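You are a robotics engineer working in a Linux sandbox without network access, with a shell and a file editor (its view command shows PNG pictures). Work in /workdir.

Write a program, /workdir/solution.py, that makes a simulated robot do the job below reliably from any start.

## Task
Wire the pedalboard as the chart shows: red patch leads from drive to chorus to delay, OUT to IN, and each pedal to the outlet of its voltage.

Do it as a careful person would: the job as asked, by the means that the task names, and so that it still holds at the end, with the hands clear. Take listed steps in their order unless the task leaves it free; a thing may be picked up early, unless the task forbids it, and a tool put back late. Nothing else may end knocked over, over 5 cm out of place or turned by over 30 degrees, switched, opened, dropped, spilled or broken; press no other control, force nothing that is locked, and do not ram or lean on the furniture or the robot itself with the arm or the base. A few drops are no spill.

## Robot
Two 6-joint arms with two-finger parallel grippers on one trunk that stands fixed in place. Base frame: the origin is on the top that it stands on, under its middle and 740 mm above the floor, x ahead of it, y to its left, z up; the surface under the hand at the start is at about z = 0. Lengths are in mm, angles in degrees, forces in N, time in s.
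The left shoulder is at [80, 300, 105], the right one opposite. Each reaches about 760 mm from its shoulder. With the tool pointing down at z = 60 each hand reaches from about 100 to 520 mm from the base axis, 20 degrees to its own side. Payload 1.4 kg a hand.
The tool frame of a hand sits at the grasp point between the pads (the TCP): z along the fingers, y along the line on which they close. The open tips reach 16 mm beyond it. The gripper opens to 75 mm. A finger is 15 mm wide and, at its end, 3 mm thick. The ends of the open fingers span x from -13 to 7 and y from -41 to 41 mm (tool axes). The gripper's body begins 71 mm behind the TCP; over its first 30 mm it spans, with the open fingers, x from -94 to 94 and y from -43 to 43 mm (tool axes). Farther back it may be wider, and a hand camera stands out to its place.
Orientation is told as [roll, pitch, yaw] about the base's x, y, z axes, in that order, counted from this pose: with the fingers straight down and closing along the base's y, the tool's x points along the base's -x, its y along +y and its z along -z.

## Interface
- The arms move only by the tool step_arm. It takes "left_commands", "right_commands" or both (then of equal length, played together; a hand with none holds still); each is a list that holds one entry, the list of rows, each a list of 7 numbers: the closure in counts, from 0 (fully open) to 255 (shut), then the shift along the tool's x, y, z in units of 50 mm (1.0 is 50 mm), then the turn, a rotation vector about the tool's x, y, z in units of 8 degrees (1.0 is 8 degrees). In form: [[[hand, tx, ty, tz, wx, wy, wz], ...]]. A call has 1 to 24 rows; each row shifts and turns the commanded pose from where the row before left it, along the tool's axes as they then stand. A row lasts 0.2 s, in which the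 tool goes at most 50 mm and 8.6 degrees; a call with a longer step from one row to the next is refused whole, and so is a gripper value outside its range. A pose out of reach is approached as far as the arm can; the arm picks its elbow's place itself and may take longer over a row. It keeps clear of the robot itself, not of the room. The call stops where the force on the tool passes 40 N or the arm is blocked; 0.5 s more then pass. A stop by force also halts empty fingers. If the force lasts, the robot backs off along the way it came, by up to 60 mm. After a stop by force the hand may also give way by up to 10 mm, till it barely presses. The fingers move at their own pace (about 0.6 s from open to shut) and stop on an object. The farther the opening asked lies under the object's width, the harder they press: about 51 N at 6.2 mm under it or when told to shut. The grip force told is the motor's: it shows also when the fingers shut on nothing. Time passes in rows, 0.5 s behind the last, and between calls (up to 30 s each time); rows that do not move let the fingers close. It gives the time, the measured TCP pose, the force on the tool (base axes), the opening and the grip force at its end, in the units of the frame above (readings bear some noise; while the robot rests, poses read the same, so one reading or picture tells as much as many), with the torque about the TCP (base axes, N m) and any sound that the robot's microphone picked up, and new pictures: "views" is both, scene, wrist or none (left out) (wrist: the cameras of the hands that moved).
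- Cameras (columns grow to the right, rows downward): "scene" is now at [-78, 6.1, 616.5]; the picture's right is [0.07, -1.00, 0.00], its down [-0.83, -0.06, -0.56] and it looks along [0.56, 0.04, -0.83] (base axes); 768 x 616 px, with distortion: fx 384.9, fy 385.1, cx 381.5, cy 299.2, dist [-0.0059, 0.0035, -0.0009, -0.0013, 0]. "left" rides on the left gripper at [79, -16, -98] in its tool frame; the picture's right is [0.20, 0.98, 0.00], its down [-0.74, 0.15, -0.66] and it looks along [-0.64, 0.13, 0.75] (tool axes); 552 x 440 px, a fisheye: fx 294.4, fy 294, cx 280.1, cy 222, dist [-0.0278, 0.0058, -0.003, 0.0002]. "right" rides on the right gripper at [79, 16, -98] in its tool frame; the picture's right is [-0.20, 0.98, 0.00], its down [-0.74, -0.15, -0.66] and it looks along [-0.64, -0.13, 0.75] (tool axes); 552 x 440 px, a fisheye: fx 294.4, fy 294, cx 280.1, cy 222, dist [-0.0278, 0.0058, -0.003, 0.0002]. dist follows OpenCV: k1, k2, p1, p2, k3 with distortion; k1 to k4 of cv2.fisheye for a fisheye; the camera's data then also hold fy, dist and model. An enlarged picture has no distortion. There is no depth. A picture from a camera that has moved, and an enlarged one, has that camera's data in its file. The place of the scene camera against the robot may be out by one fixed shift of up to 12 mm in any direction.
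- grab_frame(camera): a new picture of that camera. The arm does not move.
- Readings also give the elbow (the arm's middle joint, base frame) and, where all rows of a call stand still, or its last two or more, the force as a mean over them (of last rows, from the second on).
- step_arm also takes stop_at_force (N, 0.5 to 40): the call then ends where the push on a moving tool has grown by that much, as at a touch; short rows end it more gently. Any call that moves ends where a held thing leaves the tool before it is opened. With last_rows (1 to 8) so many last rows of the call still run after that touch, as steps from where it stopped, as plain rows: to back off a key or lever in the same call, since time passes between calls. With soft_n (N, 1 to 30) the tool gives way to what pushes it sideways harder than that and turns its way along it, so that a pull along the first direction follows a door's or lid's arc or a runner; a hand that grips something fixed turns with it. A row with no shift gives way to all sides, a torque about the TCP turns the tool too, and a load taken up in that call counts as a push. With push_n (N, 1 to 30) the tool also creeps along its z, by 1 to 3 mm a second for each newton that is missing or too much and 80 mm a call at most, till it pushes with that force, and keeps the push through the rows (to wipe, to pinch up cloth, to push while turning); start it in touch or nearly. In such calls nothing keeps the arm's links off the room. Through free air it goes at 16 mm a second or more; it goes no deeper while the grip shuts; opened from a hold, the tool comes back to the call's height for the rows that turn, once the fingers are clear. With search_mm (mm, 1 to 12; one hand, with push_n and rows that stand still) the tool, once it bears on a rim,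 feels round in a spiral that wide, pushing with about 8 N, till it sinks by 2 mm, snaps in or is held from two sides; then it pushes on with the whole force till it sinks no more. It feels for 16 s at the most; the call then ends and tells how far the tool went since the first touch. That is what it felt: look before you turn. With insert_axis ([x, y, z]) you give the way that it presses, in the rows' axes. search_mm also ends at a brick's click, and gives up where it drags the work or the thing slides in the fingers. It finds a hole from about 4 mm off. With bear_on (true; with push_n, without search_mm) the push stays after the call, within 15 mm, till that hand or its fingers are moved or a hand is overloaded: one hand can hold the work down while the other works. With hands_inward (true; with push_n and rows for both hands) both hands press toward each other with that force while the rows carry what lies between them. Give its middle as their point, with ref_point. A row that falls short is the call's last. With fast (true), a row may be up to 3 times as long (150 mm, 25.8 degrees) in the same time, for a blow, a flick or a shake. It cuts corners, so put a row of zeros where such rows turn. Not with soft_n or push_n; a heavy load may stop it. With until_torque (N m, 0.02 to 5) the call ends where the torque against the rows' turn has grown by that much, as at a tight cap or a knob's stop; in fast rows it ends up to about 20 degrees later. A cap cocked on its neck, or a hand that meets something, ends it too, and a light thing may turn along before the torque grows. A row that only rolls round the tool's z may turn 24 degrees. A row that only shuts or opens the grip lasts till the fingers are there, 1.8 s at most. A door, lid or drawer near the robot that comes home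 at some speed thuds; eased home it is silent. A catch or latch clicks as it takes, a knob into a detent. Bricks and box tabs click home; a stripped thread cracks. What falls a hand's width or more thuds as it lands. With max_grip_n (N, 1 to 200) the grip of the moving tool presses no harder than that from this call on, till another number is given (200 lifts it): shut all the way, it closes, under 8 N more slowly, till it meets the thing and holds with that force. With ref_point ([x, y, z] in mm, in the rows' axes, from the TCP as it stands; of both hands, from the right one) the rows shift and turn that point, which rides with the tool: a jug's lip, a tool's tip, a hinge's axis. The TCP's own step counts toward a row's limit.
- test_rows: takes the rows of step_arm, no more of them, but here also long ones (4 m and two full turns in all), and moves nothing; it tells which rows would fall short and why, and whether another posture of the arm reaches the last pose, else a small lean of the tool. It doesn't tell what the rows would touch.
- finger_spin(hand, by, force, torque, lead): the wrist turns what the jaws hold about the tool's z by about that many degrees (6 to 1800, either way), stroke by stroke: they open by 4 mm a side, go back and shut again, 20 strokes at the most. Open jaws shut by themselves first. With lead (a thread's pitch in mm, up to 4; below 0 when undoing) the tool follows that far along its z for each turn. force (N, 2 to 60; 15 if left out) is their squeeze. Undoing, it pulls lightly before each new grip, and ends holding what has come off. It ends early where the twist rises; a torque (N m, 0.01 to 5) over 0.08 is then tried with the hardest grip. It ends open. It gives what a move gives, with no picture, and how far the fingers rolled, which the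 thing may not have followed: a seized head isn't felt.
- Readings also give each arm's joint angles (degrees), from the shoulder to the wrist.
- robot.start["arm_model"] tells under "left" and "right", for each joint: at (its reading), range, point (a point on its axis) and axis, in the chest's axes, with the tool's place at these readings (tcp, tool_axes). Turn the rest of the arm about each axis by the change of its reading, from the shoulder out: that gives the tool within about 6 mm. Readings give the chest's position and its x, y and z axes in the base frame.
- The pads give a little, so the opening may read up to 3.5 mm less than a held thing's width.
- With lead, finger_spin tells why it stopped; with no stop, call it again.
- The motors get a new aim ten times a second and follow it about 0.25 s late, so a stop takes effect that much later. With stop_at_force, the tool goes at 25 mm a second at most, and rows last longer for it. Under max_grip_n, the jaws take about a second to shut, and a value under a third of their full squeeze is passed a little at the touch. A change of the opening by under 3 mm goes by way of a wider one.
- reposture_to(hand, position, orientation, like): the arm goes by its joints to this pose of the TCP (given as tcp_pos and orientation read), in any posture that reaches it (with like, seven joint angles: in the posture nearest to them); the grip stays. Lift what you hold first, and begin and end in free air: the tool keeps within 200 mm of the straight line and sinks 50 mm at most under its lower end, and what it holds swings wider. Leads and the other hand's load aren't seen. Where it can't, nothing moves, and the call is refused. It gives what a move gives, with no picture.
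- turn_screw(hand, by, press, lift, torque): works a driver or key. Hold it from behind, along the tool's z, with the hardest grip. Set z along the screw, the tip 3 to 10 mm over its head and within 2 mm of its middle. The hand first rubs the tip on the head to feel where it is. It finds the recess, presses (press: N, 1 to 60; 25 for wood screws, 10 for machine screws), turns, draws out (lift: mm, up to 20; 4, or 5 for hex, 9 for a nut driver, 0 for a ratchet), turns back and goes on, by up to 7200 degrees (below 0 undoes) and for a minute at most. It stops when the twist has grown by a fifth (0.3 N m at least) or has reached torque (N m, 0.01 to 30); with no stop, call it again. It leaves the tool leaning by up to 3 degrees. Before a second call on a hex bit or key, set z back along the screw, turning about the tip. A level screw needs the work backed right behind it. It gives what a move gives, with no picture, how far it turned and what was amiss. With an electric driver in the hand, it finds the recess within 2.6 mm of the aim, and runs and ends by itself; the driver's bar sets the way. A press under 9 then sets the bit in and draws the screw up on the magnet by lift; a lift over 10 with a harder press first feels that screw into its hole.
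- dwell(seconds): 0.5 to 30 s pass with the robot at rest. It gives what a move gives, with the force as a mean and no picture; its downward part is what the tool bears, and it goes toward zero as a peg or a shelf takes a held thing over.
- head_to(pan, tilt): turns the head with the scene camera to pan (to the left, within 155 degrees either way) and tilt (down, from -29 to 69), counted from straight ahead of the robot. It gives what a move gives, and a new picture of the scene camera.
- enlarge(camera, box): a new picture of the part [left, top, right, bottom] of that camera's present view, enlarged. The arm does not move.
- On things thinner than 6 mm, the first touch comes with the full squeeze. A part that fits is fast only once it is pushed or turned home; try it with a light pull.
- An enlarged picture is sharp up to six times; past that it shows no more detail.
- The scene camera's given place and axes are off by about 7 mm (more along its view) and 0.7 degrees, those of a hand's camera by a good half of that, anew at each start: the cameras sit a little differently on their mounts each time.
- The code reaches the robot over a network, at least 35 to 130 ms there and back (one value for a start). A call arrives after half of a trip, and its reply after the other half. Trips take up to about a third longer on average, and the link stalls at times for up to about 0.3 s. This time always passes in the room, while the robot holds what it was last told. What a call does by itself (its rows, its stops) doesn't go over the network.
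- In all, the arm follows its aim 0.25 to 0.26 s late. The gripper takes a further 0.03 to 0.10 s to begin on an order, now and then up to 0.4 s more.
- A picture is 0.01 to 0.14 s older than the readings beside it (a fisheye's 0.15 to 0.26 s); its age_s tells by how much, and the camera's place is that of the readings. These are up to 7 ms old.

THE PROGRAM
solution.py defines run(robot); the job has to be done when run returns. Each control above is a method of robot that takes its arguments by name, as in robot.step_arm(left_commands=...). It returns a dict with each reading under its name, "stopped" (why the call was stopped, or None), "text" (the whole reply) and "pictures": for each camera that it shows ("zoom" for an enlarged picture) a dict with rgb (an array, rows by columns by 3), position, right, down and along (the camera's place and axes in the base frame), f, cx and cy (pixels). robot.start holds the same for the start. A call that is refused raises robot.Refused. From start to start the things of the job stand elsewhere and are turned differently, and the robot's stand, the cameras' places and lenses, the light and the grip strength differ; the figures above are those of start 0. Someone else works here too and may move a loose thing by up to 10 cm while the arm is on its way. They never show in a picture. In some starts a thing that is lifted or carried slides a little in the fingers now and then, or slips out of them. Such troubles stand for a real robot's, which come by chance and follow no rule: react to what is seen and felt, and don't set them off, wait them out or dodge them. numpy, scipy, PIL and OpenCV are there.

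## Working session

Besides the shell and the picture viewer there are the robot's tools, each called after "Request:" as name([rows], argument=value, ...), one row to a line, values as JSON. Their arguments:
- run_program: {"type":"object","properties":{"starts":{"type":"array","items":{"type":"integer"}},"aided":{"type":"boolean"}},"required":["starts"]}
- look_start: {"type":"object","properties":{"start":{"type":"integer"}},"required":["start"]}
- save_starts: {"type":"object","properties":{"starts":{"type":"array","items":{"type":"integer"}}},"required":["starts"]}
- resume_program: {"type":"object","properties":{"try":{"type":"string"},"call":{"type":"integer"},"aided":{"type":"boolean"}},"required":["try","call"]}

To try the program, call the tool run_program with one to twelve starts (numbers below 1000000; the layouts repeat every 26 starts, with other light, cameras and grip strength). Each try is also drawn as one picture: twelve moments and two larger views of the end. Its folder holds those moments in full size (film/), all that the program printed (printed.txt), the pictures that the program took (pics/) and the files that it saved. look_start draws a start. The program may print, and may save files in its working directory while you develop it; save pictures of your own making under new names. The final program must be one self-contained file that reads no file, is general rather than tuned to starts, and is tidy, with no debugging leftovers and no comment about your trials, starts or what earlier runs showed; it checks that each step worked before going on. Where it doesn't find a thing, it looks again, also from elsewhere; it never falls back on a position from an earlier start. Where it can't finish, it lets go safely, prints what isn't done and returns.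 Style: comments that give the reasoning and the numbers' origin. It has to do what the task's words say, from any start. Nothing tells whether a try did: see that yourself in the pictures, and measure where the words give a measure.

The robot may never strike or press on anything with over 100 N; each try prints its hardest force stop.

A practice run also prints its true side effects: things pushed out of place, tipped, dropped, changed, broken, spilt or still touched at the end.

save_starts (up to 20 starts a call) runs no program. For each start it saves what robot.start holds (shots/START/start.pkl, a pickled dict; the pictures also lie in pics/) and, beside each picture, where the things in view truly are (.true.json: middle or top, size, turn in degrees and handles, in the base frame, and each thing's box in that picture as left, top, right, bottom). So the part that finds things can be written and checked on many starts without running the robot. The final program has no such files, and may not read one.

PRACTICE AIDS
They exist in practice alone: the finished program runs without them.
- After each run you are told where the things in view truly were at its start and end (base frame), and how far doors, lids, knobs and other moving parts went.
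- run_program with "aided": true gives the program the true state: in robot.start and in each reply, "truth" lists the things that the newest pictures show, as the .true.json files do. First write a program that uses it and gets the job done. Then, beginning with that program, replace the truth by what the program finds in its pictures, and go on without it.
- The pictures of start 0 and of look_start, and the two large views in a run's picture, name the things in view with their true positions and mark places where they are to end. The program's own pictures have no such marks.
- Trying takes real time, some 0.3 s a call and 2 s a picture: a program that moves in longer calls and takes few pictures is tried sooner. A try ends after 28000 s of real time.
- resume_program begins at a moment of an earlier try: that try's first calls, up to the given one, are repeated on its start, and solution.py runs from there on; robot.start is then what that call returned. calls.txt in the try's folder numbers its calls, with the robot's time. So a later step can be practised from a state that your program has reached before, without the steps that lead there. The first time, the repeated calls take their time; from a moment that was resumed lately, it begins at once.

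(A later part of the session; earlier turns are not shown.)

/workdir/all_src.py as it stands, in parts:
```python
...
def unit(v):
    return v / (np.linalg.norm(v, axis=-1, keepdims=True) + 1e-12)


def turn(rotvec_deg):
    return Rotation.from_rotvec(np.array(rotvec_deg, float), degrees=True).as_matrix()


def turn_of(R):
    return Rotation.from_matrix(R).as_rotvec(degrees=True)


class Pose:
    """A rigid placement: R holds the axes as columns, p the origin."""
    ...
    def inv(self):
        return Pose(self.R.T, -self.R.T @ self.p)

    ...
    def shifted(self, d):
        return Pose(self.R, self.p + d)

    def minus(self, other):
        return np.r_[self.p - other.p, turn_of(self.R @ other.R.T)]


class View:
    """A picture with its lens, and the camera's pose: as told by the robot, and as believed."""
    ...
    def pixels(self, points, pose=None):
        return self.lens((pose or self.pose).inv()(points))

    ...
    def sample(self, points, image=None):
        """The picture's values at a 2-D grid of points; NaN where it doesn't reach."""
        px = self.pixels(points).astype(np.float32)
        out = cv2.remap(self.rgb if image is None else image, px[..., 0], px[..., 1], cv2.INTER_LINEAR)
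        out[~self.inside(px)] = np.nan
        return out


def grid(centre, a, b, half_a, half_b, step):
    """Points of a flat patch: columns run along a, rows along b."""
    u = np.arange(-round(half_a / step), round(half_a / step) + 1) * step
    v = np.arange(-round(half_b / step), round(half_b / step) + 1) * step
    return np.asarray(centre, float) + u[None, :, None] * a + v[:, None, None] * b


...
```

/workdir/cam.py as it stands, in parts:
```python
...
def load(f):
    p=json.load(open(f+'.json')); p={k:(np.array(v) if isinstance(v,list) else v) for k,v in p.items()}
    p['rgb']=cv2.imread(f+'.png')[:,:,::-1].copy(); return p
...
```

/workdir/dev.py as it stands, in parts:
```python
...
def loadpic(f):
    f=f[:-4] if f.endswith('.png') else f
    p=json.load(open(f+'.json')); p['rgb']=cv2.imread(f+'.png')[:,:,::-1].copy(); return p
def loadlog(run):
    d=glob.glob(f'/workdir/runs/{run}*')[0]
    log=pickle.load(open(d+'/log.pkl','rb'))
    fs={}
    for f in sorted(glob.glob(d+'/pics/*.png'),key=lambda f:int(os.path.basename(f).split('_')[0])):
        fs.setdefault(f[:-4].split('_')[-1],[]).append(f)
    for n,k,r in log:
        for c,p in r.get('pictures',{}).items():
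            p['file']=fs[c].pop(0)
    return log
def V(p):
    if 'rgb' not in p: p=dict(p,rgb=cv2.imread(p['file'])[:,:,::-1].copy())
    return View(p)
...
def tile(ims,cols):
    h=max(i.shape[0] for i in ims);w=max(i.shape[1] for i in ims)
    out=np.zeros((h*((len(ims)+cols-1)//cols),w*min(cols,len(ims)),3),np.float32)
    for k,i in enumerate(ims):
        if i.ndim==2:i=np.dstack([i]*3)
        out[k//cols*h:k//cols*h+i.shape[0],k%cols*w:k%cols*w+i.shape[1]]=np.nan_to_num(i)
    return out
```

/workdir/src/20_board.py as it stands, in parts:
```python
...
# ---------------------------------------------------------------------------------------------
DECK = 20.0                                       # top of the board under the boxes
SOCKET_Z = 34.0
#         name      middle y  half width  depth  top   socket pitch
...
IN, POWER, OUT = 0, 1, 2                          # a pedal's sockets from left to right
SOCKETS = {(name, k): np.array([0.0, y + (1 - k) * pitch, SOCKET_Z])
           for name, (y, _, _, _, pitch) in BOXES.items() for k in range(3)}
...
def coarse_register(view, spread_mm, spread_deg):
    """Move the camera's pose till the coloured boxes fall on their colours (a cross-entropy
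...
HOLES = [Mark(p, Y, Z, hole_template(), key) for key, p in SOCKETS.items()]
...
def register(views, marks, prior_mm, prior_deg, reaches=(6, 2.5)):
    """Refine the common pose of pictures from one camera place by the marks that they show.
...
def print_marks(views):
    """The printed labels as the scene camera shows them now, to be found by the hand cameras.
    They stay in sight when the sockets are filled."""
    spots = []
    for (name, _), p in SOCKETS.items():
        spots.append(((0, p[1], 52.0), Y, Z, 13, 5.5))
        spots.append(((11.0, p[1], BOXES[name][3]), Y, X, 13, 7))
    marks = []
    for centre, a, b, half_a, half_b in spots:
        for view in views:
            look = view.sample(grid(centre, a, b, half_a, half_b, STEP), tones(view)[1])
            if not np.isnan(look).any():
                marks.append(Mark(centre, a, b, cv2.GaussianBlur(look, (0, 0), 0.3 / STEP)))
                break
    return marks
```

```bash
cd /workdir; sed -i 's/, 58.2, /, 60.0, /; s/^DECK = 20.0 /DECK = 22.0 /; s/^SOCKET_Z = 34.0/SOCKET_Z = 36.0/; s/(0, p\[1\], 52.0)/(0, p[1], 53.5)/; s/^HOLES = .*/HOLES = [Mark(p - 0.5 * X, Y, Z, hole_template(), key) for key, p in SOCKETS.items()]   # rims stand proud/' src/20_board.py
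cat > src/30_arm.py <<'EOF'
# ---------------------------------------------------------------------------------------------
# The arms
# ---------------------------------------------------------------------------------------------
JOINTS = [0, 1, 3, 4, 5, 6]                       # the third of the seven readings is no joint
DOWN = np.diag([-1.0, 1.0, -1.0])                 # the tool's axes at orientation [0, 0, 0]
OPEN = 75.0


def tool_pose(p, yaw=0.0, pitch=0.0, roll=0.0):
    """The tool heading along yaw, its fingers pitched that way, and rolled about that heading."""
    return Pose(turn(yaw * Z) @ turn(roll * X) @ turn(-pitch * Y) @ DOWN, p)


class Chain:
    """An arm's kinematics from robot.start["arm_model"], in the base frame."""

    def __init__(self, start, side):
        model, chest = start["arm_model"][side], np.array(start["chest position"])
        self.rest, self.limits = np.array(model["at"])[JOINTS], np.array(model["range"])[JOINTS]
        self.points = np.array(model["point"])[JOINTS] + chest
        self.axes = unit(np.array(model["axis"])[JOINTS])
        self.tool = Pose(Rotation.from_matrix(np.array(model["tool_axes"]).T).as_matrix(), model["tcp"] + chest)

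    def frames(self, q):
        """The tool's pose, and each joint's axis and a point on it."""
        R, t, axes, points = np.eye(3), np.zeros(3), [], []
        for axis, point, step in zip(self.axes, self.points, turn(self.axes * (q - self.rest)[:, None])):
            axes.append(R @ axis)
            points.append(R @ point + t)
            t, R = t + R @ (point - step @ point), R @ step
        return Pose(R, t) @ self.tool, np.array(axes), np.array(points)

    def pose(self, q):
        return self.frames(q)[0]

    def solve(self, goal, q):
        """Joint angles for a pose by Newton steps from q; None if there are none."""
        q = np.array(q, float)
        for _ in range(25):
            pose, axes, points = self.frames(q)
            miss = goal.minus(pose)
            if np.abs(miss).max() < 0.005:
                return q
            jacobian = np.vstack([np.radians(np.cross(axes, pose.p - points)).T, axes.T])
            step = np.linalg.lstsq(jacobian, miss, rcond=None)[0]
            q += step * min(1, 30 / np.abs(step).max())
        return None

    def slack(self, q):
        """Degrees left to the nearest joint limit."""
        return min((q - self.limits[:, 0]).min(), (self.limits[:, 1] - q).min())


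class Arm:
    """One arm, moved in the board's frame.

    The readings are those of the motors, so the true pose is modelled as the read joints plus an
    offset each, on a base that stands a little off; every sight of the board refines both.
    Friction lets each joint rest up to `lag` degrees behind its command, so commands lead by
    that much in the direction of travel."""

    def __init__(self, robot, side, base):
        self.robot, self.side, self.base = robot, side, base
        self.chain = Chain(robot.start, side)
        self.lag = np.array([0.25, 0.85, 0.85, 0.65, 0.57, 0.55])      # refined by every free move
        self.errors = np.zeros(9)                 # six joint offsets, then the base's shift
        self.sights = []
        self.opening = OPEN
        self.take(robot.start)
        self.command, self.lead = self.read, np.zeros(6)
        self.mount = self.read.inv() @ View(robot.start["pictures"][side]).told

    def take(self, reply):
        """Note a reply's readings. Joints come from the pose, which is told more finely."""
        get = lambda name: np.array(reply[f"{self.side}_{name}"], float)
        self.read = Pose(Rotation.from_euler("xyz", get("orientation"), degrees=True).as_matrix() @ DOWN,
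                         get("tcp_pos"))
        self.q = self.chain.solve(self.read, get("joint angles")[JOINTS])
        if self.q is None:
            self.q = get("joint angles")[JOINTS]
        self.gap, self.force = float(get("finger_gap")), self.base.R @ get("force")
        self.reply = reply

    def pose_at(self, q, errors=None):
        errors = self.errors if errors is None else errors
        return (self.base @ self.chain.pose(q + errors[:6])).shifted(errors[6:])

    @property
    def pose(self):
        return self.pose_at(self.q)

    def joints_for(self, pose, near=None):
        """The readings at which the tool truly has this pose; None if it can't."""
        goal = self.base.inv() @ pose.shifted(-self.errors[6:])
        if near is None:                          # start from the resting posture, swung that way
            near = self.chain.rest.copy()
            wrist = goal([-44, 0, -165]) - self.chain.points[0]
            swing = np.degrees(np.arctan2(wrist[1], wrist[0]))
            heading = np.degrees(np.arctan2(-goal.R[1, 0], -goal.R[0, 0]))
            near[0] = swing * self.chain.axes[0, 2]
            near[5] = ((heading - swing + 180) % 360 - 180) * np.sign(self.chain.axes[5, 2])
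        q = self.chain.solve(goal, near)
        return None if q is None else q - self.errors[:6]

    def learn(self, camera):
        """Refit the errors to all true camera poses seen so far (each good to 1 mm, 0.4 degrees)."""
        self.sights.append((self.q, camera))
        prior = np.array([1, 1, 1, 2, 2, 3, 8, 8, 3.0])

        def misses(errors):
            return np.concatenate([(self.pose_at(q, errors) @ self.mount).minus(seen) / [1, 1, 1, .4, .4, .4]
                                   for q, seen in self.sights[-12:]] + [errors / prior])
        self.errors = least_squares(misses, self.errors, loss="soft_l1", max_nfev=8).x

    def rows_to(self, goal):
        """Rows that take the command to a base-frame pose, within a row's 50 mm and 8.6 degrees."""
        step = self.command.inv() @ goal
        spin = turn_of(step.R)
        n = int(max(1, np.ceil(np.linalg.norm(step.p) / 49), np.ceil(np.linalg.norm(spin) / 8.5)))
        self.command = goal
        return [[self.closure(), *(turn(spin * k / n).T @ step.p / n / 50), *(spin / n / 8)] for k in range(n)]

    def closure(self):
        return round(255 * (1 - self.opening / OPEN))

    def still(self, n):
        return [[self.closure(), 0, 0, 0, 0, 0, 0]] * n

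    def play(self, rows, look=False, **options):
        """Run rows, 24 to a call. Returns why the arm stopped early, or None."""
        for k in range(0, len(rows), 24):
            part = [[float(x) for x in row] for row in rows[k:k + 24]]
            views = {"views": "wrist"} if look and k + 24 >= len(rows) else {}
            self.take(self.robot.step_arm(**{self.side + "_commands": [part]}, **views, **options))
            if self.reply["stopped"]:
                self.command, self.lead = self.read, np.zeros(6)     # a stop leaves the command here
                return self.reply["stopped"]
        return None

    def move(self, *goals, speed=35.0, rest=2, free=True, **options):
        """Go through poses in straight lines, at `speed` mm a row, and rest for some rows."""
        rows, q, first = [], self.q, self.q
        for goal in goals:
            q0, p0 = q, self.pose_at(q).p
            q1 = self.joints_for(goal)
            if q1 is None:
                raise OutOfReach
            n = int(max(1, np.ceil(np.linalg.norm(goal.p - p0) / speed), np.ceil(np.abs(q1 - q0).max() / 7)))
            for t in np.arange(1, n + 1) / n:     # turning as the joints would keeps within their limits
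                blend = q0 + t * (q1 - q0)
                then = self.joints_for(Pose(self.pose_at(blend).R, p0 + t * (goal.p - p0)), blend)
                then = blend if then is None or self.chain.slack(then) < 1 else then
                self.lead = np.where(np.abs(then - q) > 0.02, np.sign(then - q), self.lead)
                q = then
                rows += self.rows_to(self.chain.pose(q + self.lead * self.lag))
        stopped = self.play(rows + self.still(rest), **options)
        if free and not stopped and rest >= 2:
            slid = (q - first) * self.lead > 0.5
            self.lag += 0.3 * slid * np.clip((q - self.q) * self.lead, -0.3, 0.3)
        return stopped

    def grip(self, opening, **options):
        self.opening = opening
        return self.play(self.still(2), **options)

    def view(self, picture=None):
        """The hand camera's picture, with the pose that the arm's model gives it."""
        view = View(picture or self.robot.grab_frame(camera=self.side)["pictures"][self.side])
        view.pose = self.pose @ self.mount
        return view


class OutOfReach(Exception):
    """No posture of the arm gives the pose."""


EOF
cat > rec.py <<'EOF'
import pickle
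class Rec:
    def __init__(s,robot):
        s.robot=robot; s.start=robot.start; s.Refused=robot.Refused; s.log=[('start',{},s.slim(robot.start))]
    def slim(s,r):
        return {k:({c:{a:b for a,b in p.items() if a!='rgb'} for c,p in v.items()} if k=='pictures' else v) for k,v in r.items()}
    def __getattr__(s,n):
        def f(**k):
            r=getattr(s.robot,n)(**k); s.log.append((n,k,s.slim(r))); return r
        return f
    def save(s): pickle.dump(s.log,open('log.pkl','wb'))
_run=run
def run(robot):
    np.set_printoptions(precision=2,suppress=True,linewidth=200)
    robot=Rec(robot)
    try: _run(robot)
    finally: robot.save()
EOF
cat > e.py <<'EOF'
def zoom(robot,cam,c,w,h=None):
    h=h or w
    return View(robot.enlarge(camera=cam,box=[int(c[0]-w/2),int(c[1]-h/2),int(c[0]+w/2),int(c[1]+h/2)])['pictures']['zoom'])
def setup(robot,B):
    s=View(robot.start['pictures']['scene']); s.pose=B.inv()@s.told
    arms={h:Arm(robot,h,B.inv()) for h in ('left','right')}
    L=arms['left']
    L.move(tool_pose([-90,330,160]))
    coarse_register(s,10,.7)
    zs=[zoom(robot,'scene',s.pixels(np.array([30,y,45.])),140,112) for y in (125,-115)]
    for z in zs: z.pose=s.pose
    print(len(register(zs,HOLES,10,.5,(8,3)))); s.pose=zs[0].pose
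    return s,arms,HOLES+print_marks(zs)
def sight(a,marks,coarse=False):
    v=a.view(a.reply['pictures'].get(a.side)); p=v.pose
    if coarse: coarse_register(v,6,3)
    f=register([v],marks,5,2)
    print('sight',a.side,len(f),v.pose.minus(p))
    if len(f)>7: a.learn(v.pose); print('   errors',a.errors)
    return v
def go(a,*g,**k):
    st=a.move(*g,**k); print('move',a.side,a.pose.minus(g[-1]),a.force,a.lag,st)
def run(robot):
    B=Pose(np.eye(3),[391,83,0])
    s,arms,marks=setup(robot,B); L,R=arms['left'],arms['right']
    go(L,tool_pose([-70,120,90],0,20),rest=4,look=True); sight(L,marks,True)
    go(L,tool_pose([-90,70,90],-40,20),rest=4,look=True); sight(L,marks)
    go(R,tool_pose([-70,-150,90],0,20),rest=4,look=True); sight(R,marks,True)
    go(R,tool_pose([-70,-120,90],50,20),rest=4,look=True); sight(R,marks)
    zoom(robot,'scene',s.pixels(R.pose([0,0,-60])),180,144)
    go(R,tool_pose([-70,-250,120],90,0),rest=3)
    zoom(robot,'scene',s.pixels(R.pose([0,0,-60])),180,144)
    P=np.array([309-391,154-83+10,7.])
    G=tool_pose(P,-92,20); G=G.shifted(-G.R[:,2]*9)
    L.opening=34
    go(L,G.shifted([0,0,35]),rest=4,look=True); sight(L,marks)
    zoom(robot,'left',(277,180),120)
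    go(L,G.shifted([0,0,-2]),speed=8,rest=3,free=False,look=True); sight(L,marks)
    zoom(robot,'left',(277,180),120)
    L.grip(0); L.grip(0); print(L.reply['text'])
    zoom(robot,'left',(277,180),120)
    zoom(robot,'scene',s.pixels(L.pose([0,0,-30])),128,102)
    go(L,G.shifted([0,0,60]),speed=15,rest=3)
    zoom(robot,'left',(277,180),120)
    zoom(robot,'scene',s.pixels(L.pose([0,0,-30])),128,102)
    T=tool_pose(SOCKETS['drive',OUT]-[47+15,0,0],0,20); T=T.shifted(-T.R[:,2]*9)
    go(L,T.shifted([-20,0,30]),T.shifted([-20,0,0]),T,speed=20,rest=4,look=True); sight(L,marks)
    zoom(robot,'left',(277,200),120)
    zoom(robot,'scene',s.pixels(L.pose([0,0,-30])),128,102)
    print(L.reply['text'])
EOF
cat src/*.py e.py rec.py > solution.py
```

```text
(no output)
```

Request:
run_program(starts=[0])

```text
start 0: the program ran to its end; ended at 34 s after 24 calls; force stops 0; side effects: pb patch b is still touched; picture: runs/005_start0/film.png
truly, at the start (base frame, mm): red patch lead middle [158.0, 316.0, 3.0]; patch plug middle [229.0, 239.0, 7.0], turned -14.0 degrees; patch plug middle [195.0, 218.0, 7.0], turned -22.0 degrees; red patch lead middle [331.0, 256.0, 3.0]; patch plug middle [349.0, 153.0, 7.0], turned -47.0 degrees; patch plug middle [309.0, 154.0, 7.0], turned -55.0 degrees; black power lead middle [218.0, -146.0, 2.0]; black power plug middle [221.0, 5.0, 6.0], turned -1.0 degrees; black power plug middle [261.0, -1.0, 6.0], turned 2.0 degrees; black power lead middle [339.0, -130.0, 2.0]; black power plug middle [314.0, 11.0, 6.0], turned 24.0 degrees; black power plug middle [352.0, 23.0, 6.0], turned 24.0 degrees; black power lead middle [467.0, -275.0, 2.0]; black power plug middle [597.0, -199.0, 6.0], turned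 -60.0 degrees; black power plug middle [612.0, -236.0, 6.0], turned -56.0 degrees; pedalboard middle [458.0, 83.0, 40.0], turned -90.0 degrees
truly, at the end (base frame, mm): red patch lead middle [158.0, 316.0, 3.0]; patch plug middle [229.0, 239.0, 7.0], turned -138.0 degrees; patch plug middle [195.0, 218.0, 7.0], turned -22.0 degrees; red patch lead middle [231.0, 252.0, 17.0]; patch plug middle [321.0, 215.0, 7.0], turned -126.0 degrees; patch plug middle [332.0, 236.0, 34.0], turned -99.0 degrees; black power lead middle [218.0, -146.0, 2.0]; black power plug middle [221.0, 5.0, 6.0], turned -1.0 degrees; black power plug middle [261.0, -1.0, 6.0], turned 2.0 degrees; black power lead middle [339.0, -130.0, 2.0]; black power plug middle [314.0, 11.0, 6.0], turned 24.0 degrees; black power plug middle [352.0, 23.0, 6.0], turned 24.0 degrees; black power lead middle [467.0, -275.0, 2.0]; black power plug middle [597.0, -199.0, 6.0], turned -60.0 degrees; black power plug middle [612.0, -236.0, 6.0], turned -56.0 degrees; pedalboard middle [458.0, 83.0, 40.0], turned -90.0 degrees
.27 -1.58  3.31  1.24 -0.6 ]
move right [-1.45 -0.27 -0.35 -0.27  0.35  0.02] [-1.2  1.2 -3.2] [0.25 0.96 0.91 0.64 0.7  0.66] None
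move left [-0.82 -0.43 -1.26  0.24  0.33 -0.14] [ 0.  -1.   1.5] [0.26 0.79 0.89 0.53 0.58 0.48] None
sight left 9 [ 3.21 -0.27  0.15  0.13 -0.33  0.09]
   errors [-0.59 -0.45  0.28 -0.42 -1.1  -0.61 -0.22  2.78 -2.  ]
move left [-3.13  0.96  2.42  0.48  0.83 -0.22] [-0.3 -1.2  9. ] [0.26 0.79 0.89 0.53 0.58 0.48] None
sight left 5 [ 3.54  0.24 -0.2  -0.03  0.13 -0.27]
t: 26.4
left_tcp_pos: [308.0, 165.1, 16.3]
left_orientation: [-0.5, -18.7, -91.8]
left_force: [0.5, -0.6, 7.4]
left_mean force: [0.34, -1.28, 6.74]
left_torque: [0.09, 0.0, 0.01]
left_finger_gap: 12.7
left_finger_force: 50.9
left_joint angles: [26.3, 4.5, 0.0, 124.3, 43.7, 72.8, -64.5]
left_elbow: [94.6, 285.2, 369.2]
right_tcp_pos: [314.4, -173.7, 124.0]
right_orientation: [0.4, 0.7, 87.9]
right_force: [-0.4, 1.5, -2.9]
right_mean force: [-0.61, 0.73, -2.56]
right_torque: [0.1, 0.0, -0.03]
right_finger_gap: 75.0
right_finger_force: 0.0
right_joint angles: [33.8, 8.3, 0.0, 96.0, 76.4, 90.3, -54.1]
right_elbow: [106.9, -266.2, 365.7]
left joints allow a turn about the tool's z of: [50.0, -200.0]
chest position: [0.2, -0.2, 105.1]
chest axes: [[1.0, 0.0, 0.0001], [0.0, 1.0, 0.0], [-0.0001, 0.0, 1.0]]
head pan, tilt: [4.2, 56.1]
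move left [ 0.23  0.08 -1.42  0.07  0.27  0.07] [ 1.1 -0.4 -3.5] [0.26 0.88 0.88 0.55 0.58 0.48] None
move left [-1.1   0.22 -1.84  0.18  0.59 -0.23] [-5.8 -0.3 -1. ] [0.26 0.88 0.88 0.61 0.58 0.48] None
sight left 12 [-1.13 -1.37  0.22 -0.24  0.05 -0.22]
   errors [-0.7  -0.83  0.68 -0.42 -1.21 -0.74  0.81  1.34 -1.75]
t: 33.3
left_tcp_pos: [324.5, 237.5, 43.8]
left_orientation: [1.2, -19.1, -0.3]
left_force: [-5.8, -0.3, -1.0]
left_mean force: [-5.27, -0.2, -1.49]
left_torque: [0.09, 0.0, 0.05]
left_finger_gap: 12.7
left_finger_force: 51.0
left_joint angles: [14.7, -4.6, 0.0, 127.5, 38.9, 95.9, 13.7]
left_elbow: [57.5, 301.1, 368.1]
right_tcp_pos: [314.8, -173.5, 124.7]
right_orientation: [0.3, 0.6, 87.9]
right_force: [-0.7, 0.0, -2.3]
right_mean force: [-0.75, 0.41, -2.25]
right_torque: [0.08, -0.01, -0.05]
right_finger_gap: 75.0
right_finger_force: 0.0
right_joint angles: [33.8, 8.2, 0.0, 95.9, 76.4, 90.3, -54.1]
right_elbow: [106.9, -266.2, 365.7]
left joints allow a turn about the tool's z of: [140.0, -110.0]
chest position: [0.2, -0.2, 105.1]
chest axes: [[1.0, 0.0, 0.0], [0.0, 1.0, 0.0], [0.0, 0.0, 1.0]]
head pan, tilt: [4.2, 56.1]
```

```bash
cd /workdir; grep -v '^right_\|^chest\|^head' runs/005*/printed.txt | head -42; python3 -c "
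from dev import *
log=loadlog('005')
z=[V(r['pictures']['zoom']).rgb for n,k,r in log if n=='enlarge' and k['camera']=='left']
z.append(V([r for n,k,r in log if 'left' in r.get('pictures',{})][-1]['pictures']['left']).rgb)
save(tile(z,3))
z=[cv2.resize(V(r['pictures']['zoom']).rgb,(552,441)) for n,k,r in log if n=='enlarge' and k['camera']=='scene'][2:]
save(tile(z,3),'b')
"
```

```text
12
move left [-0.8  -0.6  -1.9   0.28  0.3   0.  ] [-0.3  0.5  2.8] [0.11 0.9  0.77 0.57 0.53 0.46] None
sight left 14 [-1.67  3.79 -1.2  -1.35 -0.16 -0.41]
   errors [-0.1  -0.08  0.23 -0.78 -1.23 -0.13 -2.26  5.07 -0.78]
move left [-0.33  2.59 -2.07  0.28  0.31  0.44] [-3.9  3.7 -2.1] [0.2  0.88 0.86 0.57 0.56 0.47] None
sight left 16 [ 2.03  1.7  -0.19  0.34 -0.01  0.37]
   errors [-0.46 -0.39  0.48 -0.62 -1.16 -0.4  -0.55  3.58 -1.03]
move right [-1.3   0.6  -0.7  -0.1   0.5   0.37] [3.9 3.1 2.2] [0.23 0.93 0.91 0.74 0.66 0.62] None
sight right 16 [ 3.55  1.55 -3.08  0.08 -0.16  2.3 ]
   errors [ 0.24  0.4   0.05 -1.07 -0.44 -2.02  3.    2.44 -0.66]
move right [-0.85 -0.99 -1.95 -0.34  0.14 -0.05] [4.4 4.1 1.2] [0.21 0.93 0.91 0.73 0.71 0.63] None
sight right 14 [-2.28  0.34  0.18 -0.15  0.05 -0.14]
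   errors [ 0.55  0.41  0.03 -0.96 -0.27 -1.58  3.31  1.24 -0.6 ]
move right [-1.45 -0.27 -0.35 -0.27  0.35  0.02] [-1.2  1.2 -3.2] [0.25 0.96 0.91 0.64 0.7  0.66] None
move left [-0.82 -0.43 -1.26  0.24  0.33 -0.14] [ 0.  -1.   1.5] [0.26 0.79 0.89 0.53 0.58 0.48] None
sight left 9 [ 3.21 -0.27  0.15  0.13 -0.33  0.09]
   errors [-0.59 -0.45  0.28 -0.42 -1.1  -0.61 -0.22  2.78 -2.  ]
move left [-3.13  0.96  2.42  0.48  0.83 -0.22] [-0.3 -1.2  9. ] [0.26 0.79 0.89 0.53 0.58 0.48] None
sight left 5 [ 3.54  0.24 -0.2  -0.03  0.13 -0.27]
t: 26.4
left_tcp_pos: [308.0, 165.1, 16.3]
left_orientation: [-0.5, -18.7, -91.8]
left_force: [0.5, -0.6, 7.4]
left_mean force: [0.34, -1.28, 6.74]
left_torque: [0.09, 0.0, 0.01]
left_finger_gap: 12.7
left_finger_force: 50.9
left_joint angles: [26.3, 4.5, 0.0, 124.3, 43.7, 72.8, -64.5]
left_elbow: [94.6, 285.2, 369.2]
left joints allow a turn about the tool's z of: [50.0, -200.0]
move left [ 0.23  0.08 -1.42  0.07  0.27  0.07] [ 1.1 -0.4 -3.5] [0.26 0.88 0.88 0.55 0.58 0.48] None
move left [-1.1   0.22 -1.84  0.18  0.59 -0.23] [-5.8 -0.3 -1. ] [0.26 0.88 0.88 0.61 0.58 0.48] None
sight left 12 [-1.13 -1.37  0.22 -0.24  0.05 -0.22]
   errors [-0.7  -0.83  0.68 -0.42 -1.21 -0.74  0.81  1.34 -1.75]
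t: 33.3
left_tcp_pos: [324.5, 237.5, 43.8]
left_orientation: [1.2, -19.1, -0.3]
left_force: [-5.8, -0.3, -1.0]
left_mean force: [-5.27, -0.2, -1.49]
left_torque: [0.09, 0.0, 0.05]
left_finger_gap: 12.7
left_finger_force: 51.0
```

View /workdir/v/a.png

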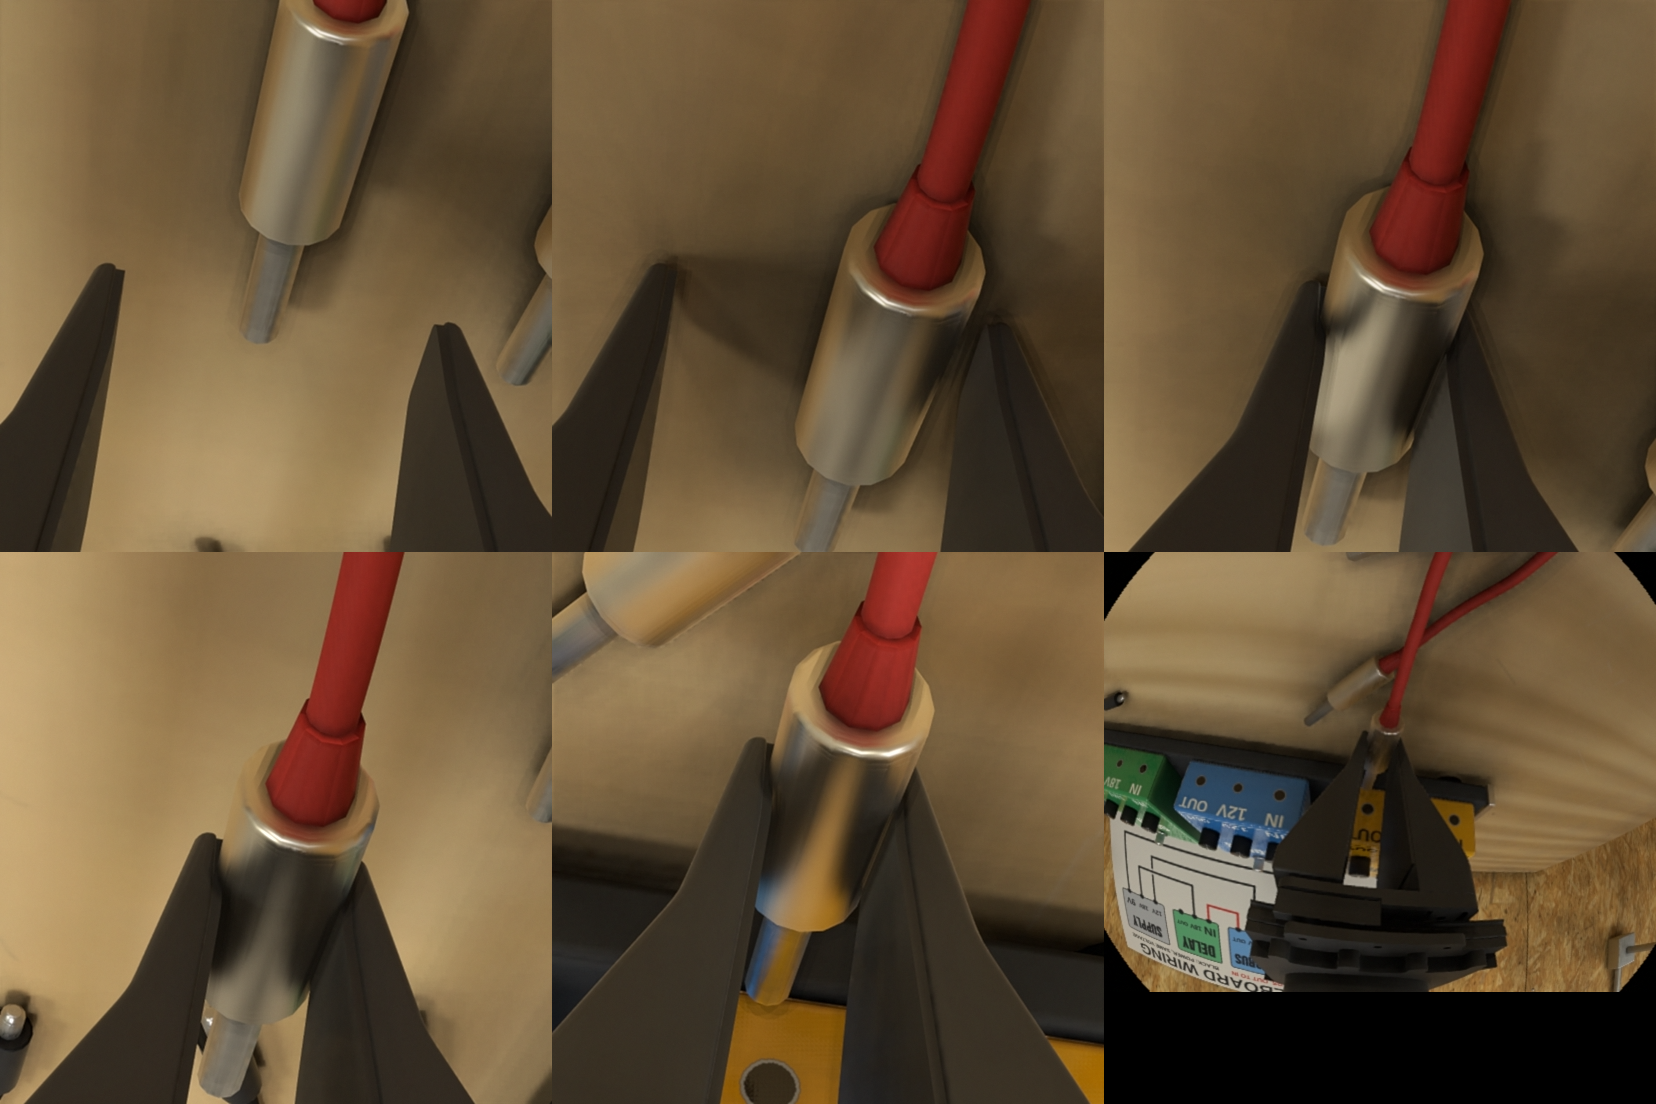

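View /workdir/v/b.png

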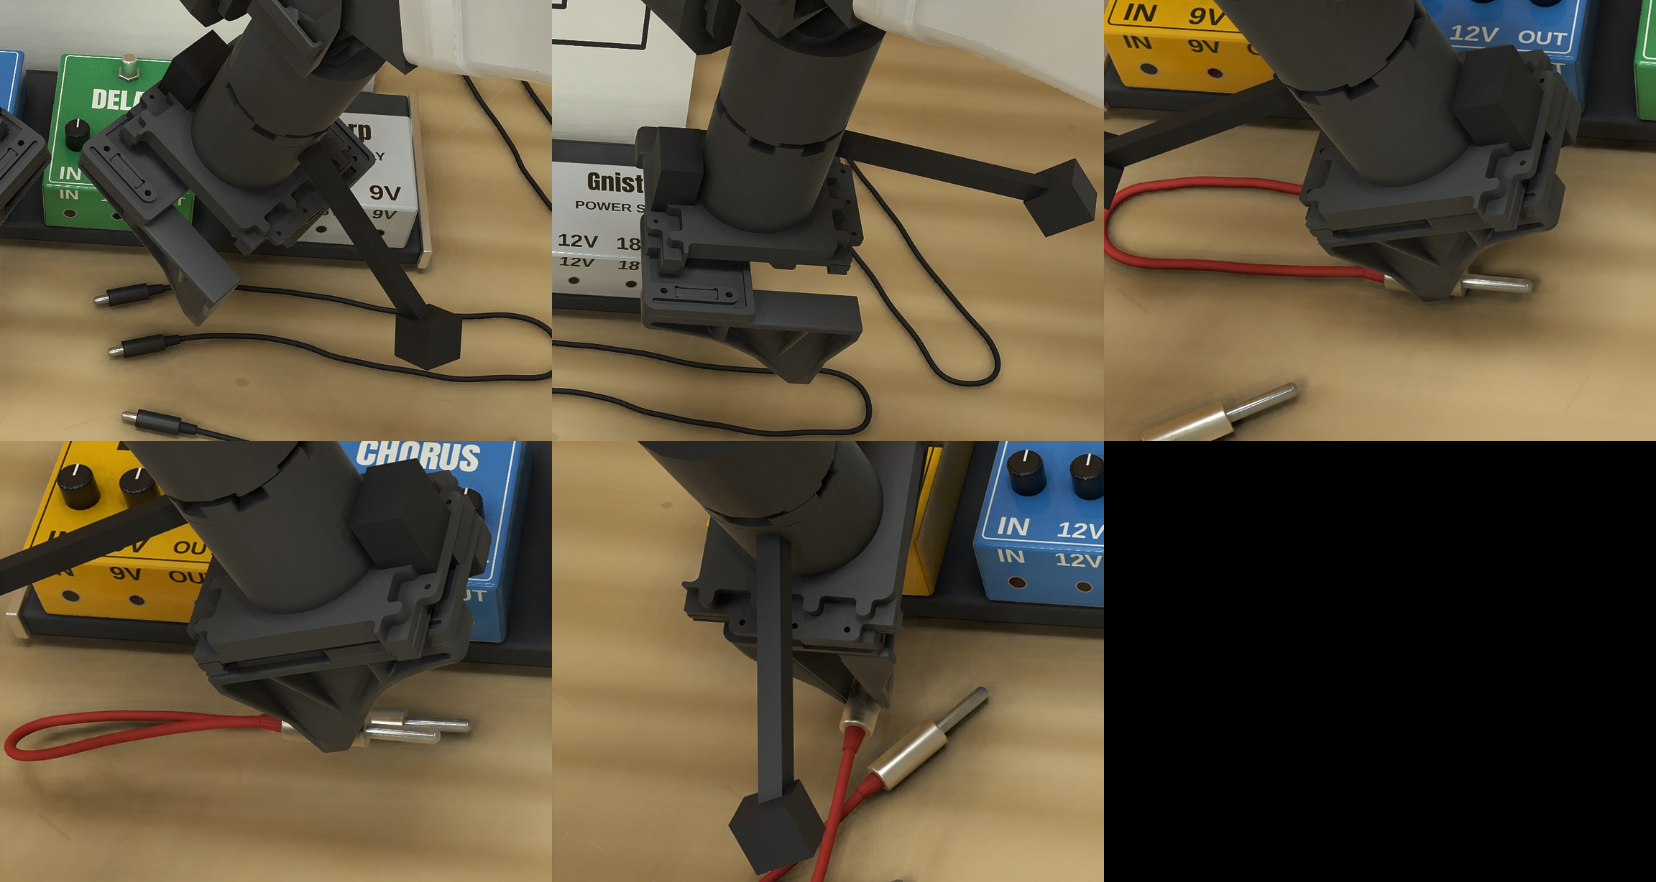

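```bash
cd /workdir; df -h . | tail -1
cat > rec.py <<'EOF'
import pickle, glob as _glob, os as _os
def _loadlog(run):
    d=_glob.glob(f'/workdir/runs/{run}_*')[0]
    log=pickle.load(open(d+'/log.pkl','rb'))
    fs={}
    for f in sorted(_glob.glob(d+'/pics/*.png'),key=lambda f:int(_os.path.basename(f).split('_')[0])):
        fs.setdefault(f[:-4].split('_')[-1],[]).append(f)
    for n,k,r in log[::-1]:
        for c,p in r.get('pictures',{}).items():
            if 'file' not in p: p['file']=fs[c].pop()
    return log
class Rec:
    def __init__(s,robot,resume=None):
        s.robot=robot; s.Refused=robot.Refused; s.old=[]
        if resume:
            s.old=_loadlog(resume[0])[:resume[1]+1]; s.start=s.fat(s.old.pop(0)[2])
        else: s.start=robot.start
        s.log=[('start',{},s.slim(s.start))]
    def fat(s,r):
        return dict(r,pictures={c:dict(p,rgb=cv2.imread(p['file'])[:,:,::-1].copy()) for c,p in r['pictures'].items()})
    def slim(s,r):
        return {k:({c:{a:b for a,b in p.items() if a!='rgb'} for c,p in v.items()} if k=='pictures' else v) for k,v in r.items()}
    def __getattr__(s,n):
        def f(**k):
            if s.old:
                n0,k,r=s.old.pop(0); assert n0==n,(n0,n,len(s.log)); r=s.fat(r)
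            else: r=getattr(s.robot,n)(**k)
            s.log.append((n,k,s.slim(r))); return r
        return f
    def save(s): pickle.dump(s.log,open('log.pkl','wb'))
_run=run
def run(robot):
    global print
    import builtins
    np.set_printoptions(precision=2,suppress=True,linewidth=200)
    robot=Rec(robot,globals().get('RESUME'))
    out=open('out.txt','w')
    def print(*a):
        builtins.print(f'[{len(robot.log)-1}]',*a,file=out,flush=True)
    try: _run(robot)
    finally: robot.save()
EOF
python3 - <<'EOF'
s=open('dev.py').read()
a=s.index('def loadlog'); b=s.index('def V(')
s=s[:a]+"_r=open('/workdir/rec.py').read();exec(_r[:_r.index('class Rec')]);loadlog=_loadlog\n"+s[b:]
open('dev.py','w').write(s)
EOF
cp e.py e0.py; cat >> e.py <<'EOF'
    def show():
        r=L.reply; print([l for l in r['text'].split('\n') if not l.startswith(('right','chest','head','left_j','left_e','left j'))], L.pose.p)
    go(L,T.shifted([16,2,2]),speed=5,rest=3,look=True); sight(L,marks)
    zoom(robot,'left',(277,200),120)
    ax=L.pose.R.T@X
    L.play(L.still(3),look=True,push_n=15,search_mm=5,insert_axis=[float(a) for a in ax]); show(); sight(L,marks)
    zoom(robot,'left',(277,200),120)
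    L.take(robot.dwell(seconds=1)); show()
    L.opening=24; L.play(L.still(4),look=True); show(); sight(L,marks)
    zoom(robot,'left',(277,200),120)
RESUME=('005',24)
EOF
cat src/*.py e.py rec.py > solution.py
```

```text
/dev/vda        252G  1.5G   80G   2% /
```

Request:
resume_program(try="runs/005_start0", call=24)

```text
start 0: the program ran to its end; ended at 62 s after 7 calls; force stops 0; side effects: pb board is still touched; picture: runs/006_start0/film.png
truly, at the start (base frame, mm): red patch lead middle [158.0, 316.0, 3.0]; patch plug middle [229.0, 239.0, 7.0], turned -14.0 degrees; patch plug middle [195.0, 218.0, 7.0], turned -22.0 degrees; red patch lead middle [331.0, 256.0, 3.0]; patch plug middle [349.0, 153.0, 7.0], turned -47.0 degrees; patch plug middle [309.0, 154.0, 7.0], turned -55.0 degrees; black power lead middle [218.0, -146.0, 2.0]; black power plug middle [221.0, 5.0, 6.0], turned -1.0 degrees; black power plug middle [261.0, -1.0, 6.0], turned 2.0 degrees; black power lead middle [339.0, -130.0, 2.0]; black power plug middle [314.0, 11.0, 6.0], turned 24.0 degrees; black power plug middle [352.0, 23.0, 6.0], turned 24.0 degrees; black power lead middle [467.0, -275.0, 2.0]; black power plug middle [597.0, -199.0, 6.0], turned -60.0 degrees; black power plug middle [612.0, -236.0, 6.0], turned -56.0 degrees; pedalboard middle [458.0, 83.0, 40.0], turned -90.0 degrees
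truly, at the end (base frame, mm): red patch lead middle [158.0, 316.0, 3.0]; patch plug middle [229.0, 239.0, 7.0], turned 28.0 degrees; patch plug middle [195.0, 218.0, 7.0], turned -22.0 degrees; red patch lead middle [249.0, 255.0, 10.0]; patch plug middle [335.0, 209.0, 7.0], turned -127.0 degrees; patch plug middle [349.0, 234.0, 8.0], turned -111.0 degrees; black power lead middle [218.0, -146.0, 2.0]; black power plug middle [221.0, 5.0, 6.0], turned -1.0 degrees; black power plug middle [261.0, -1.0, 6.0], turned 2.0 degrees; black power lead middle [339.0, -130.0, 2.0]; black power plug middle [314.0, 11.0, 6.0], turned 24.0 degrees; black power plug middle [352.0, 23.0, 6.0], turned 24.0 degrees; black power lead middle [467.0, -275.0, 2.0]; black power plug middle [597.0, -199.0, 6.0], turned -60.0 degrees; black power plug middle [612.0, -236.0, 6.0], turned -56.0 degrees; pedalboard middle [458.0, 83.0, 40.0], turned -90.0 degrees
```

```bash
cd /workdir; ls runs/006*/pics | grep png; cat runs/006*/calls.txt | tail -9; tail -n +20 runs/006*/out.txt; python3 -c "
from dev import *
log=loadlog('006')
z=[V(r['pictures']['zoom']).rgb for n,k,r in log[25:] if n=='enlarge' and k['camera']=='left']
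save(tile(z,3))
"
```

```text
030_zoom.png
031_left.png
033_zoom.png
034_left.png
036_zoom.png
038_left.png
039_zoom.png
23 33.5 s enlarge
24 33.6 s enlarge
25 38.6 s step_arm
26 38.8 s enlarge
27 58.0 s step_arm
28 58.2 s enlarge
29 59.8 s dwell
30 61.4 s step_arm
31 61.6 s enlarge
[16] t: 26.4
left_tcp_pos: [308.0, 165.1, 16.3]
left_orientation: [-0.5, -18.7, -91.8]
left_force: [0.5, -0.6, 7.4]
left_mean force: [0.34, -1.28, 6.74]
left_torque: [0.09, 0.0, 0.01]
left_finger_gap: 12.7
left_finger_force: 50.9
left_joint angles: [26.3, 4.5, 0.0, 124.3, 43.7, 72.8, -64.5]
left_elbow: [94.6, 285.2, 369.2]
right_tcp_pos: [314.4, -173.7, 124.0]
right_orientation: [0.4, 0.7, 87.9]
right_force: [-0.4, 1.5, -2.9]
right_mean force: [-0.61, 0.73, -2.56]
right_torque: [0.1, 0.0, -0.03]
right_finger_gap: 75.0
right_finger_force: 0.0
right_joint angles: [33.8, 8.3, 0.0, 96.0, 76.4, 90.3, -54.1]
right_elbow: [106.9, -266.2, 365.7]
left joints allow a turn about the tool's z of: [50.0, -200.0]
chest position: [0.2, -0.2, 105.1]
chest axes: [[1.0, 0.0, 0.0001], [0.0, 1.0, 0.0], [-0.0001, 0.0, 1.0]]
head pan, tilt: [4.2, 56.1]
[19] move left [ 0.23  0.08 -1.42  0.07  0.27  0.07] [ 1.1 -0.4 -3.5] [0.26 0.88 0.88 0.55 0.58 0.48] None
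[22] move left [-1.1   0.22 -1.84  0.18  0.59 -0.23] [-5.8 -0.3 -1. ] [0.26 0.88 0.88 0.61 0.58 0.48] None
[22] sight left 12 [-1.13 -1.37  0.22 -0.24  0.05 -0.22]
[22]    errors [-0.7  -0.83  0.68 -0.42 -1.21 -0.74  0.81  1.34 -1.75]
[24] t: 33.3
left_tcp_pos: [324.5, 237.5, 43.8]
left_orientation: [1.2, -19.1, -0.3]
left_force: [-5.8, -0.3, -1.0]
left_mean force: [-5.27, -0.2, -1.49]
left_torque: [0.09, 0.0, 0.05]
left_finger_gap: 12.7
left_finger_force: 51.0
left_joint angles: [14.7, -4.6, 0.0, 127.5, 38.9, 95.9, 13.7]
left_elbow: [57.5, 301.1, 368.1]
right_tcp_pos: [314.8, -173.5, 124.7]
right_orientation: [0.3, 0.6, 87.9]
right_force: [-0.7, 0.0, -2.3]
right_mean force: [-0.75, 0.41, -2.25]
right_torque: [0.08, -0.01, -0.05]
right_finger_gap: 75.0
right_finger_force: 0.0
right_joint angles: [33.8, 8.2, 0.0, 95.9, 76.4, 90.3, -54.1]
right_elbow: [106.9, -266.2, 365.7]
left joints allow a turn about the tool's z of: [140.0, -110.0]
chest position: [0.2, -0.2, 105.1]
chest axes: [[1.0, 0.0, 0.0], [0.0, 1.0, 0.0], [0.0, 0.0, 1.0]]
head pan, tilt: [4.2, 56.1]
[25] move left [ 0.02 -0.7  -1.11  0.13  0.4  -0.28] [-5.3 -0.1 -0.5] [0.31 0.79 0.8  0.61 0.58 0.45] None
[25] sight left 10 [-0.59 -0.54  0.08 -0.23 -0.07 -0.14]
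[25]    errors [-0.68 -1.02  0.88 -0.46 -1.26 -0.73  1.45  1.06 -1.62]
[27] ['t: 58.0', 'left_tcp_pos: [350.2, 240.0, 37.1]', 'left_orientation: [2.5, -2.4, -1.0]', 'left_force: [-7.0, -1.7, 10.8]', 'left_mean force: [-12.95, 0.71, -0.57]', 'left_torque: [0.2, -0.13, 0.01]', 'left_finger_gap: 12.3', 'left_finger_force: 50.8', 'the left tool went since the first touch: [4.1, -0.3, -3.6]'] [-41.12 158.83  37.01]
[27] sight left 12 [-1.41 -0.69  0.26 -0.26  0.38 -0.16]
[27]    errors [-0.72 -1.16  1.07 -0.47 -1.32 -0.79  1.97  0.51 -1.4 ]
[29] ['t: 59.8', 'left_tcp_pos: [350.2, 240.0, 37.1]', 'left_orientation: [2.5, -2.4, -1.0]', 'left_force: [-7.3, -2.1, 10.6]', 'left_mean force: [-7.86, -1.71, 10.68]', 'left_torque: [0.23, -0.22, 0.06]', 'left_finger_gap: 12.3', 'left_finger_force: 51.0'] [-41.46 158.52  37.2 ]
[30] ['t: 61.4', 'left_tcp_pos: [350.4, 234.4, 37.3]', 'left_orientation: [1.3, -2.6, -0.9]', 'left_force: [-9.7, -4.0, 10.5]', 'left_mean force: [-9.36, -3.2, 10.08]', 'left_torque: [0.37, -0.64, 0.07]', 'left_finger_gap: 24.2', 'left_finger_force: 0.0'] [-41.21 152.95  37.48]
[30] sight left 10 [-1.1  -0.75  0.07 -0.29  0.37 -0.09]
[30]    errors [-0.73 -1.2   1.19 -0.51 -1.37 -0.81  2.15  0.29 -1.12]
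```

View /workdir/v/a.png

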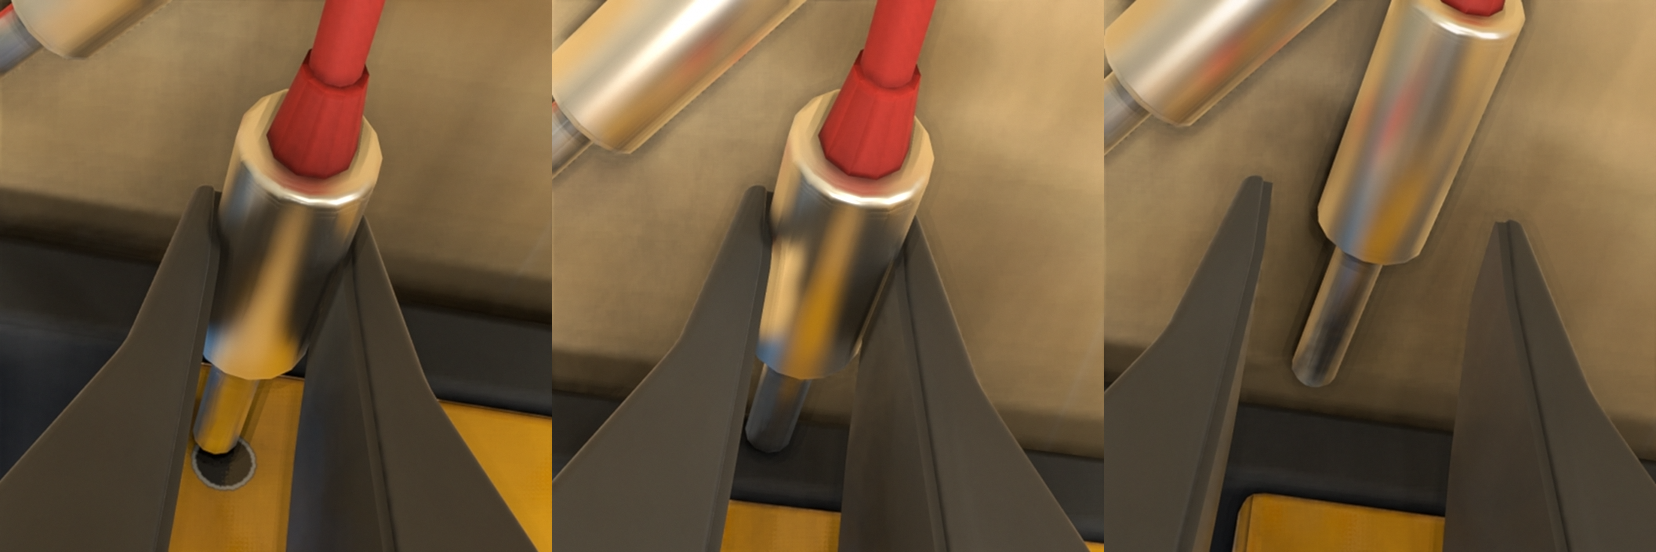

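```bash
cd /workdir
cat > t2.py <<'EOF'
from dev import *
B=Pose(np.eye(3),[391,83,0])
s=V(loadpic('runs/003_start0/pics/000_scene'));s.pose=B.inv()@s.told
coarse_register(s,10,.7)
zs=[V(loadpic(f'runs/003_start0/pics/00{i}_zoom')) for i in (1,2,3)]
for z in zs: z.pose=s.pose
print(len(register(zs[:2],HOLES,10,.5,(8,3)))); zs[2].pose=zs[0].pose
a=zs[2].sample(grid((-62,70,7),-Y,-X,45,32,0.1)); b=zs[2].sample(grid((-58,-65,5.5),-Y,-X,32,32,0.1))
for im in (a,b):
    im[::50,::5]=255; im[::5,::50]=255
save(np.hstack([a,b]))
EOF
python3 t2.py
```

```text
12
```

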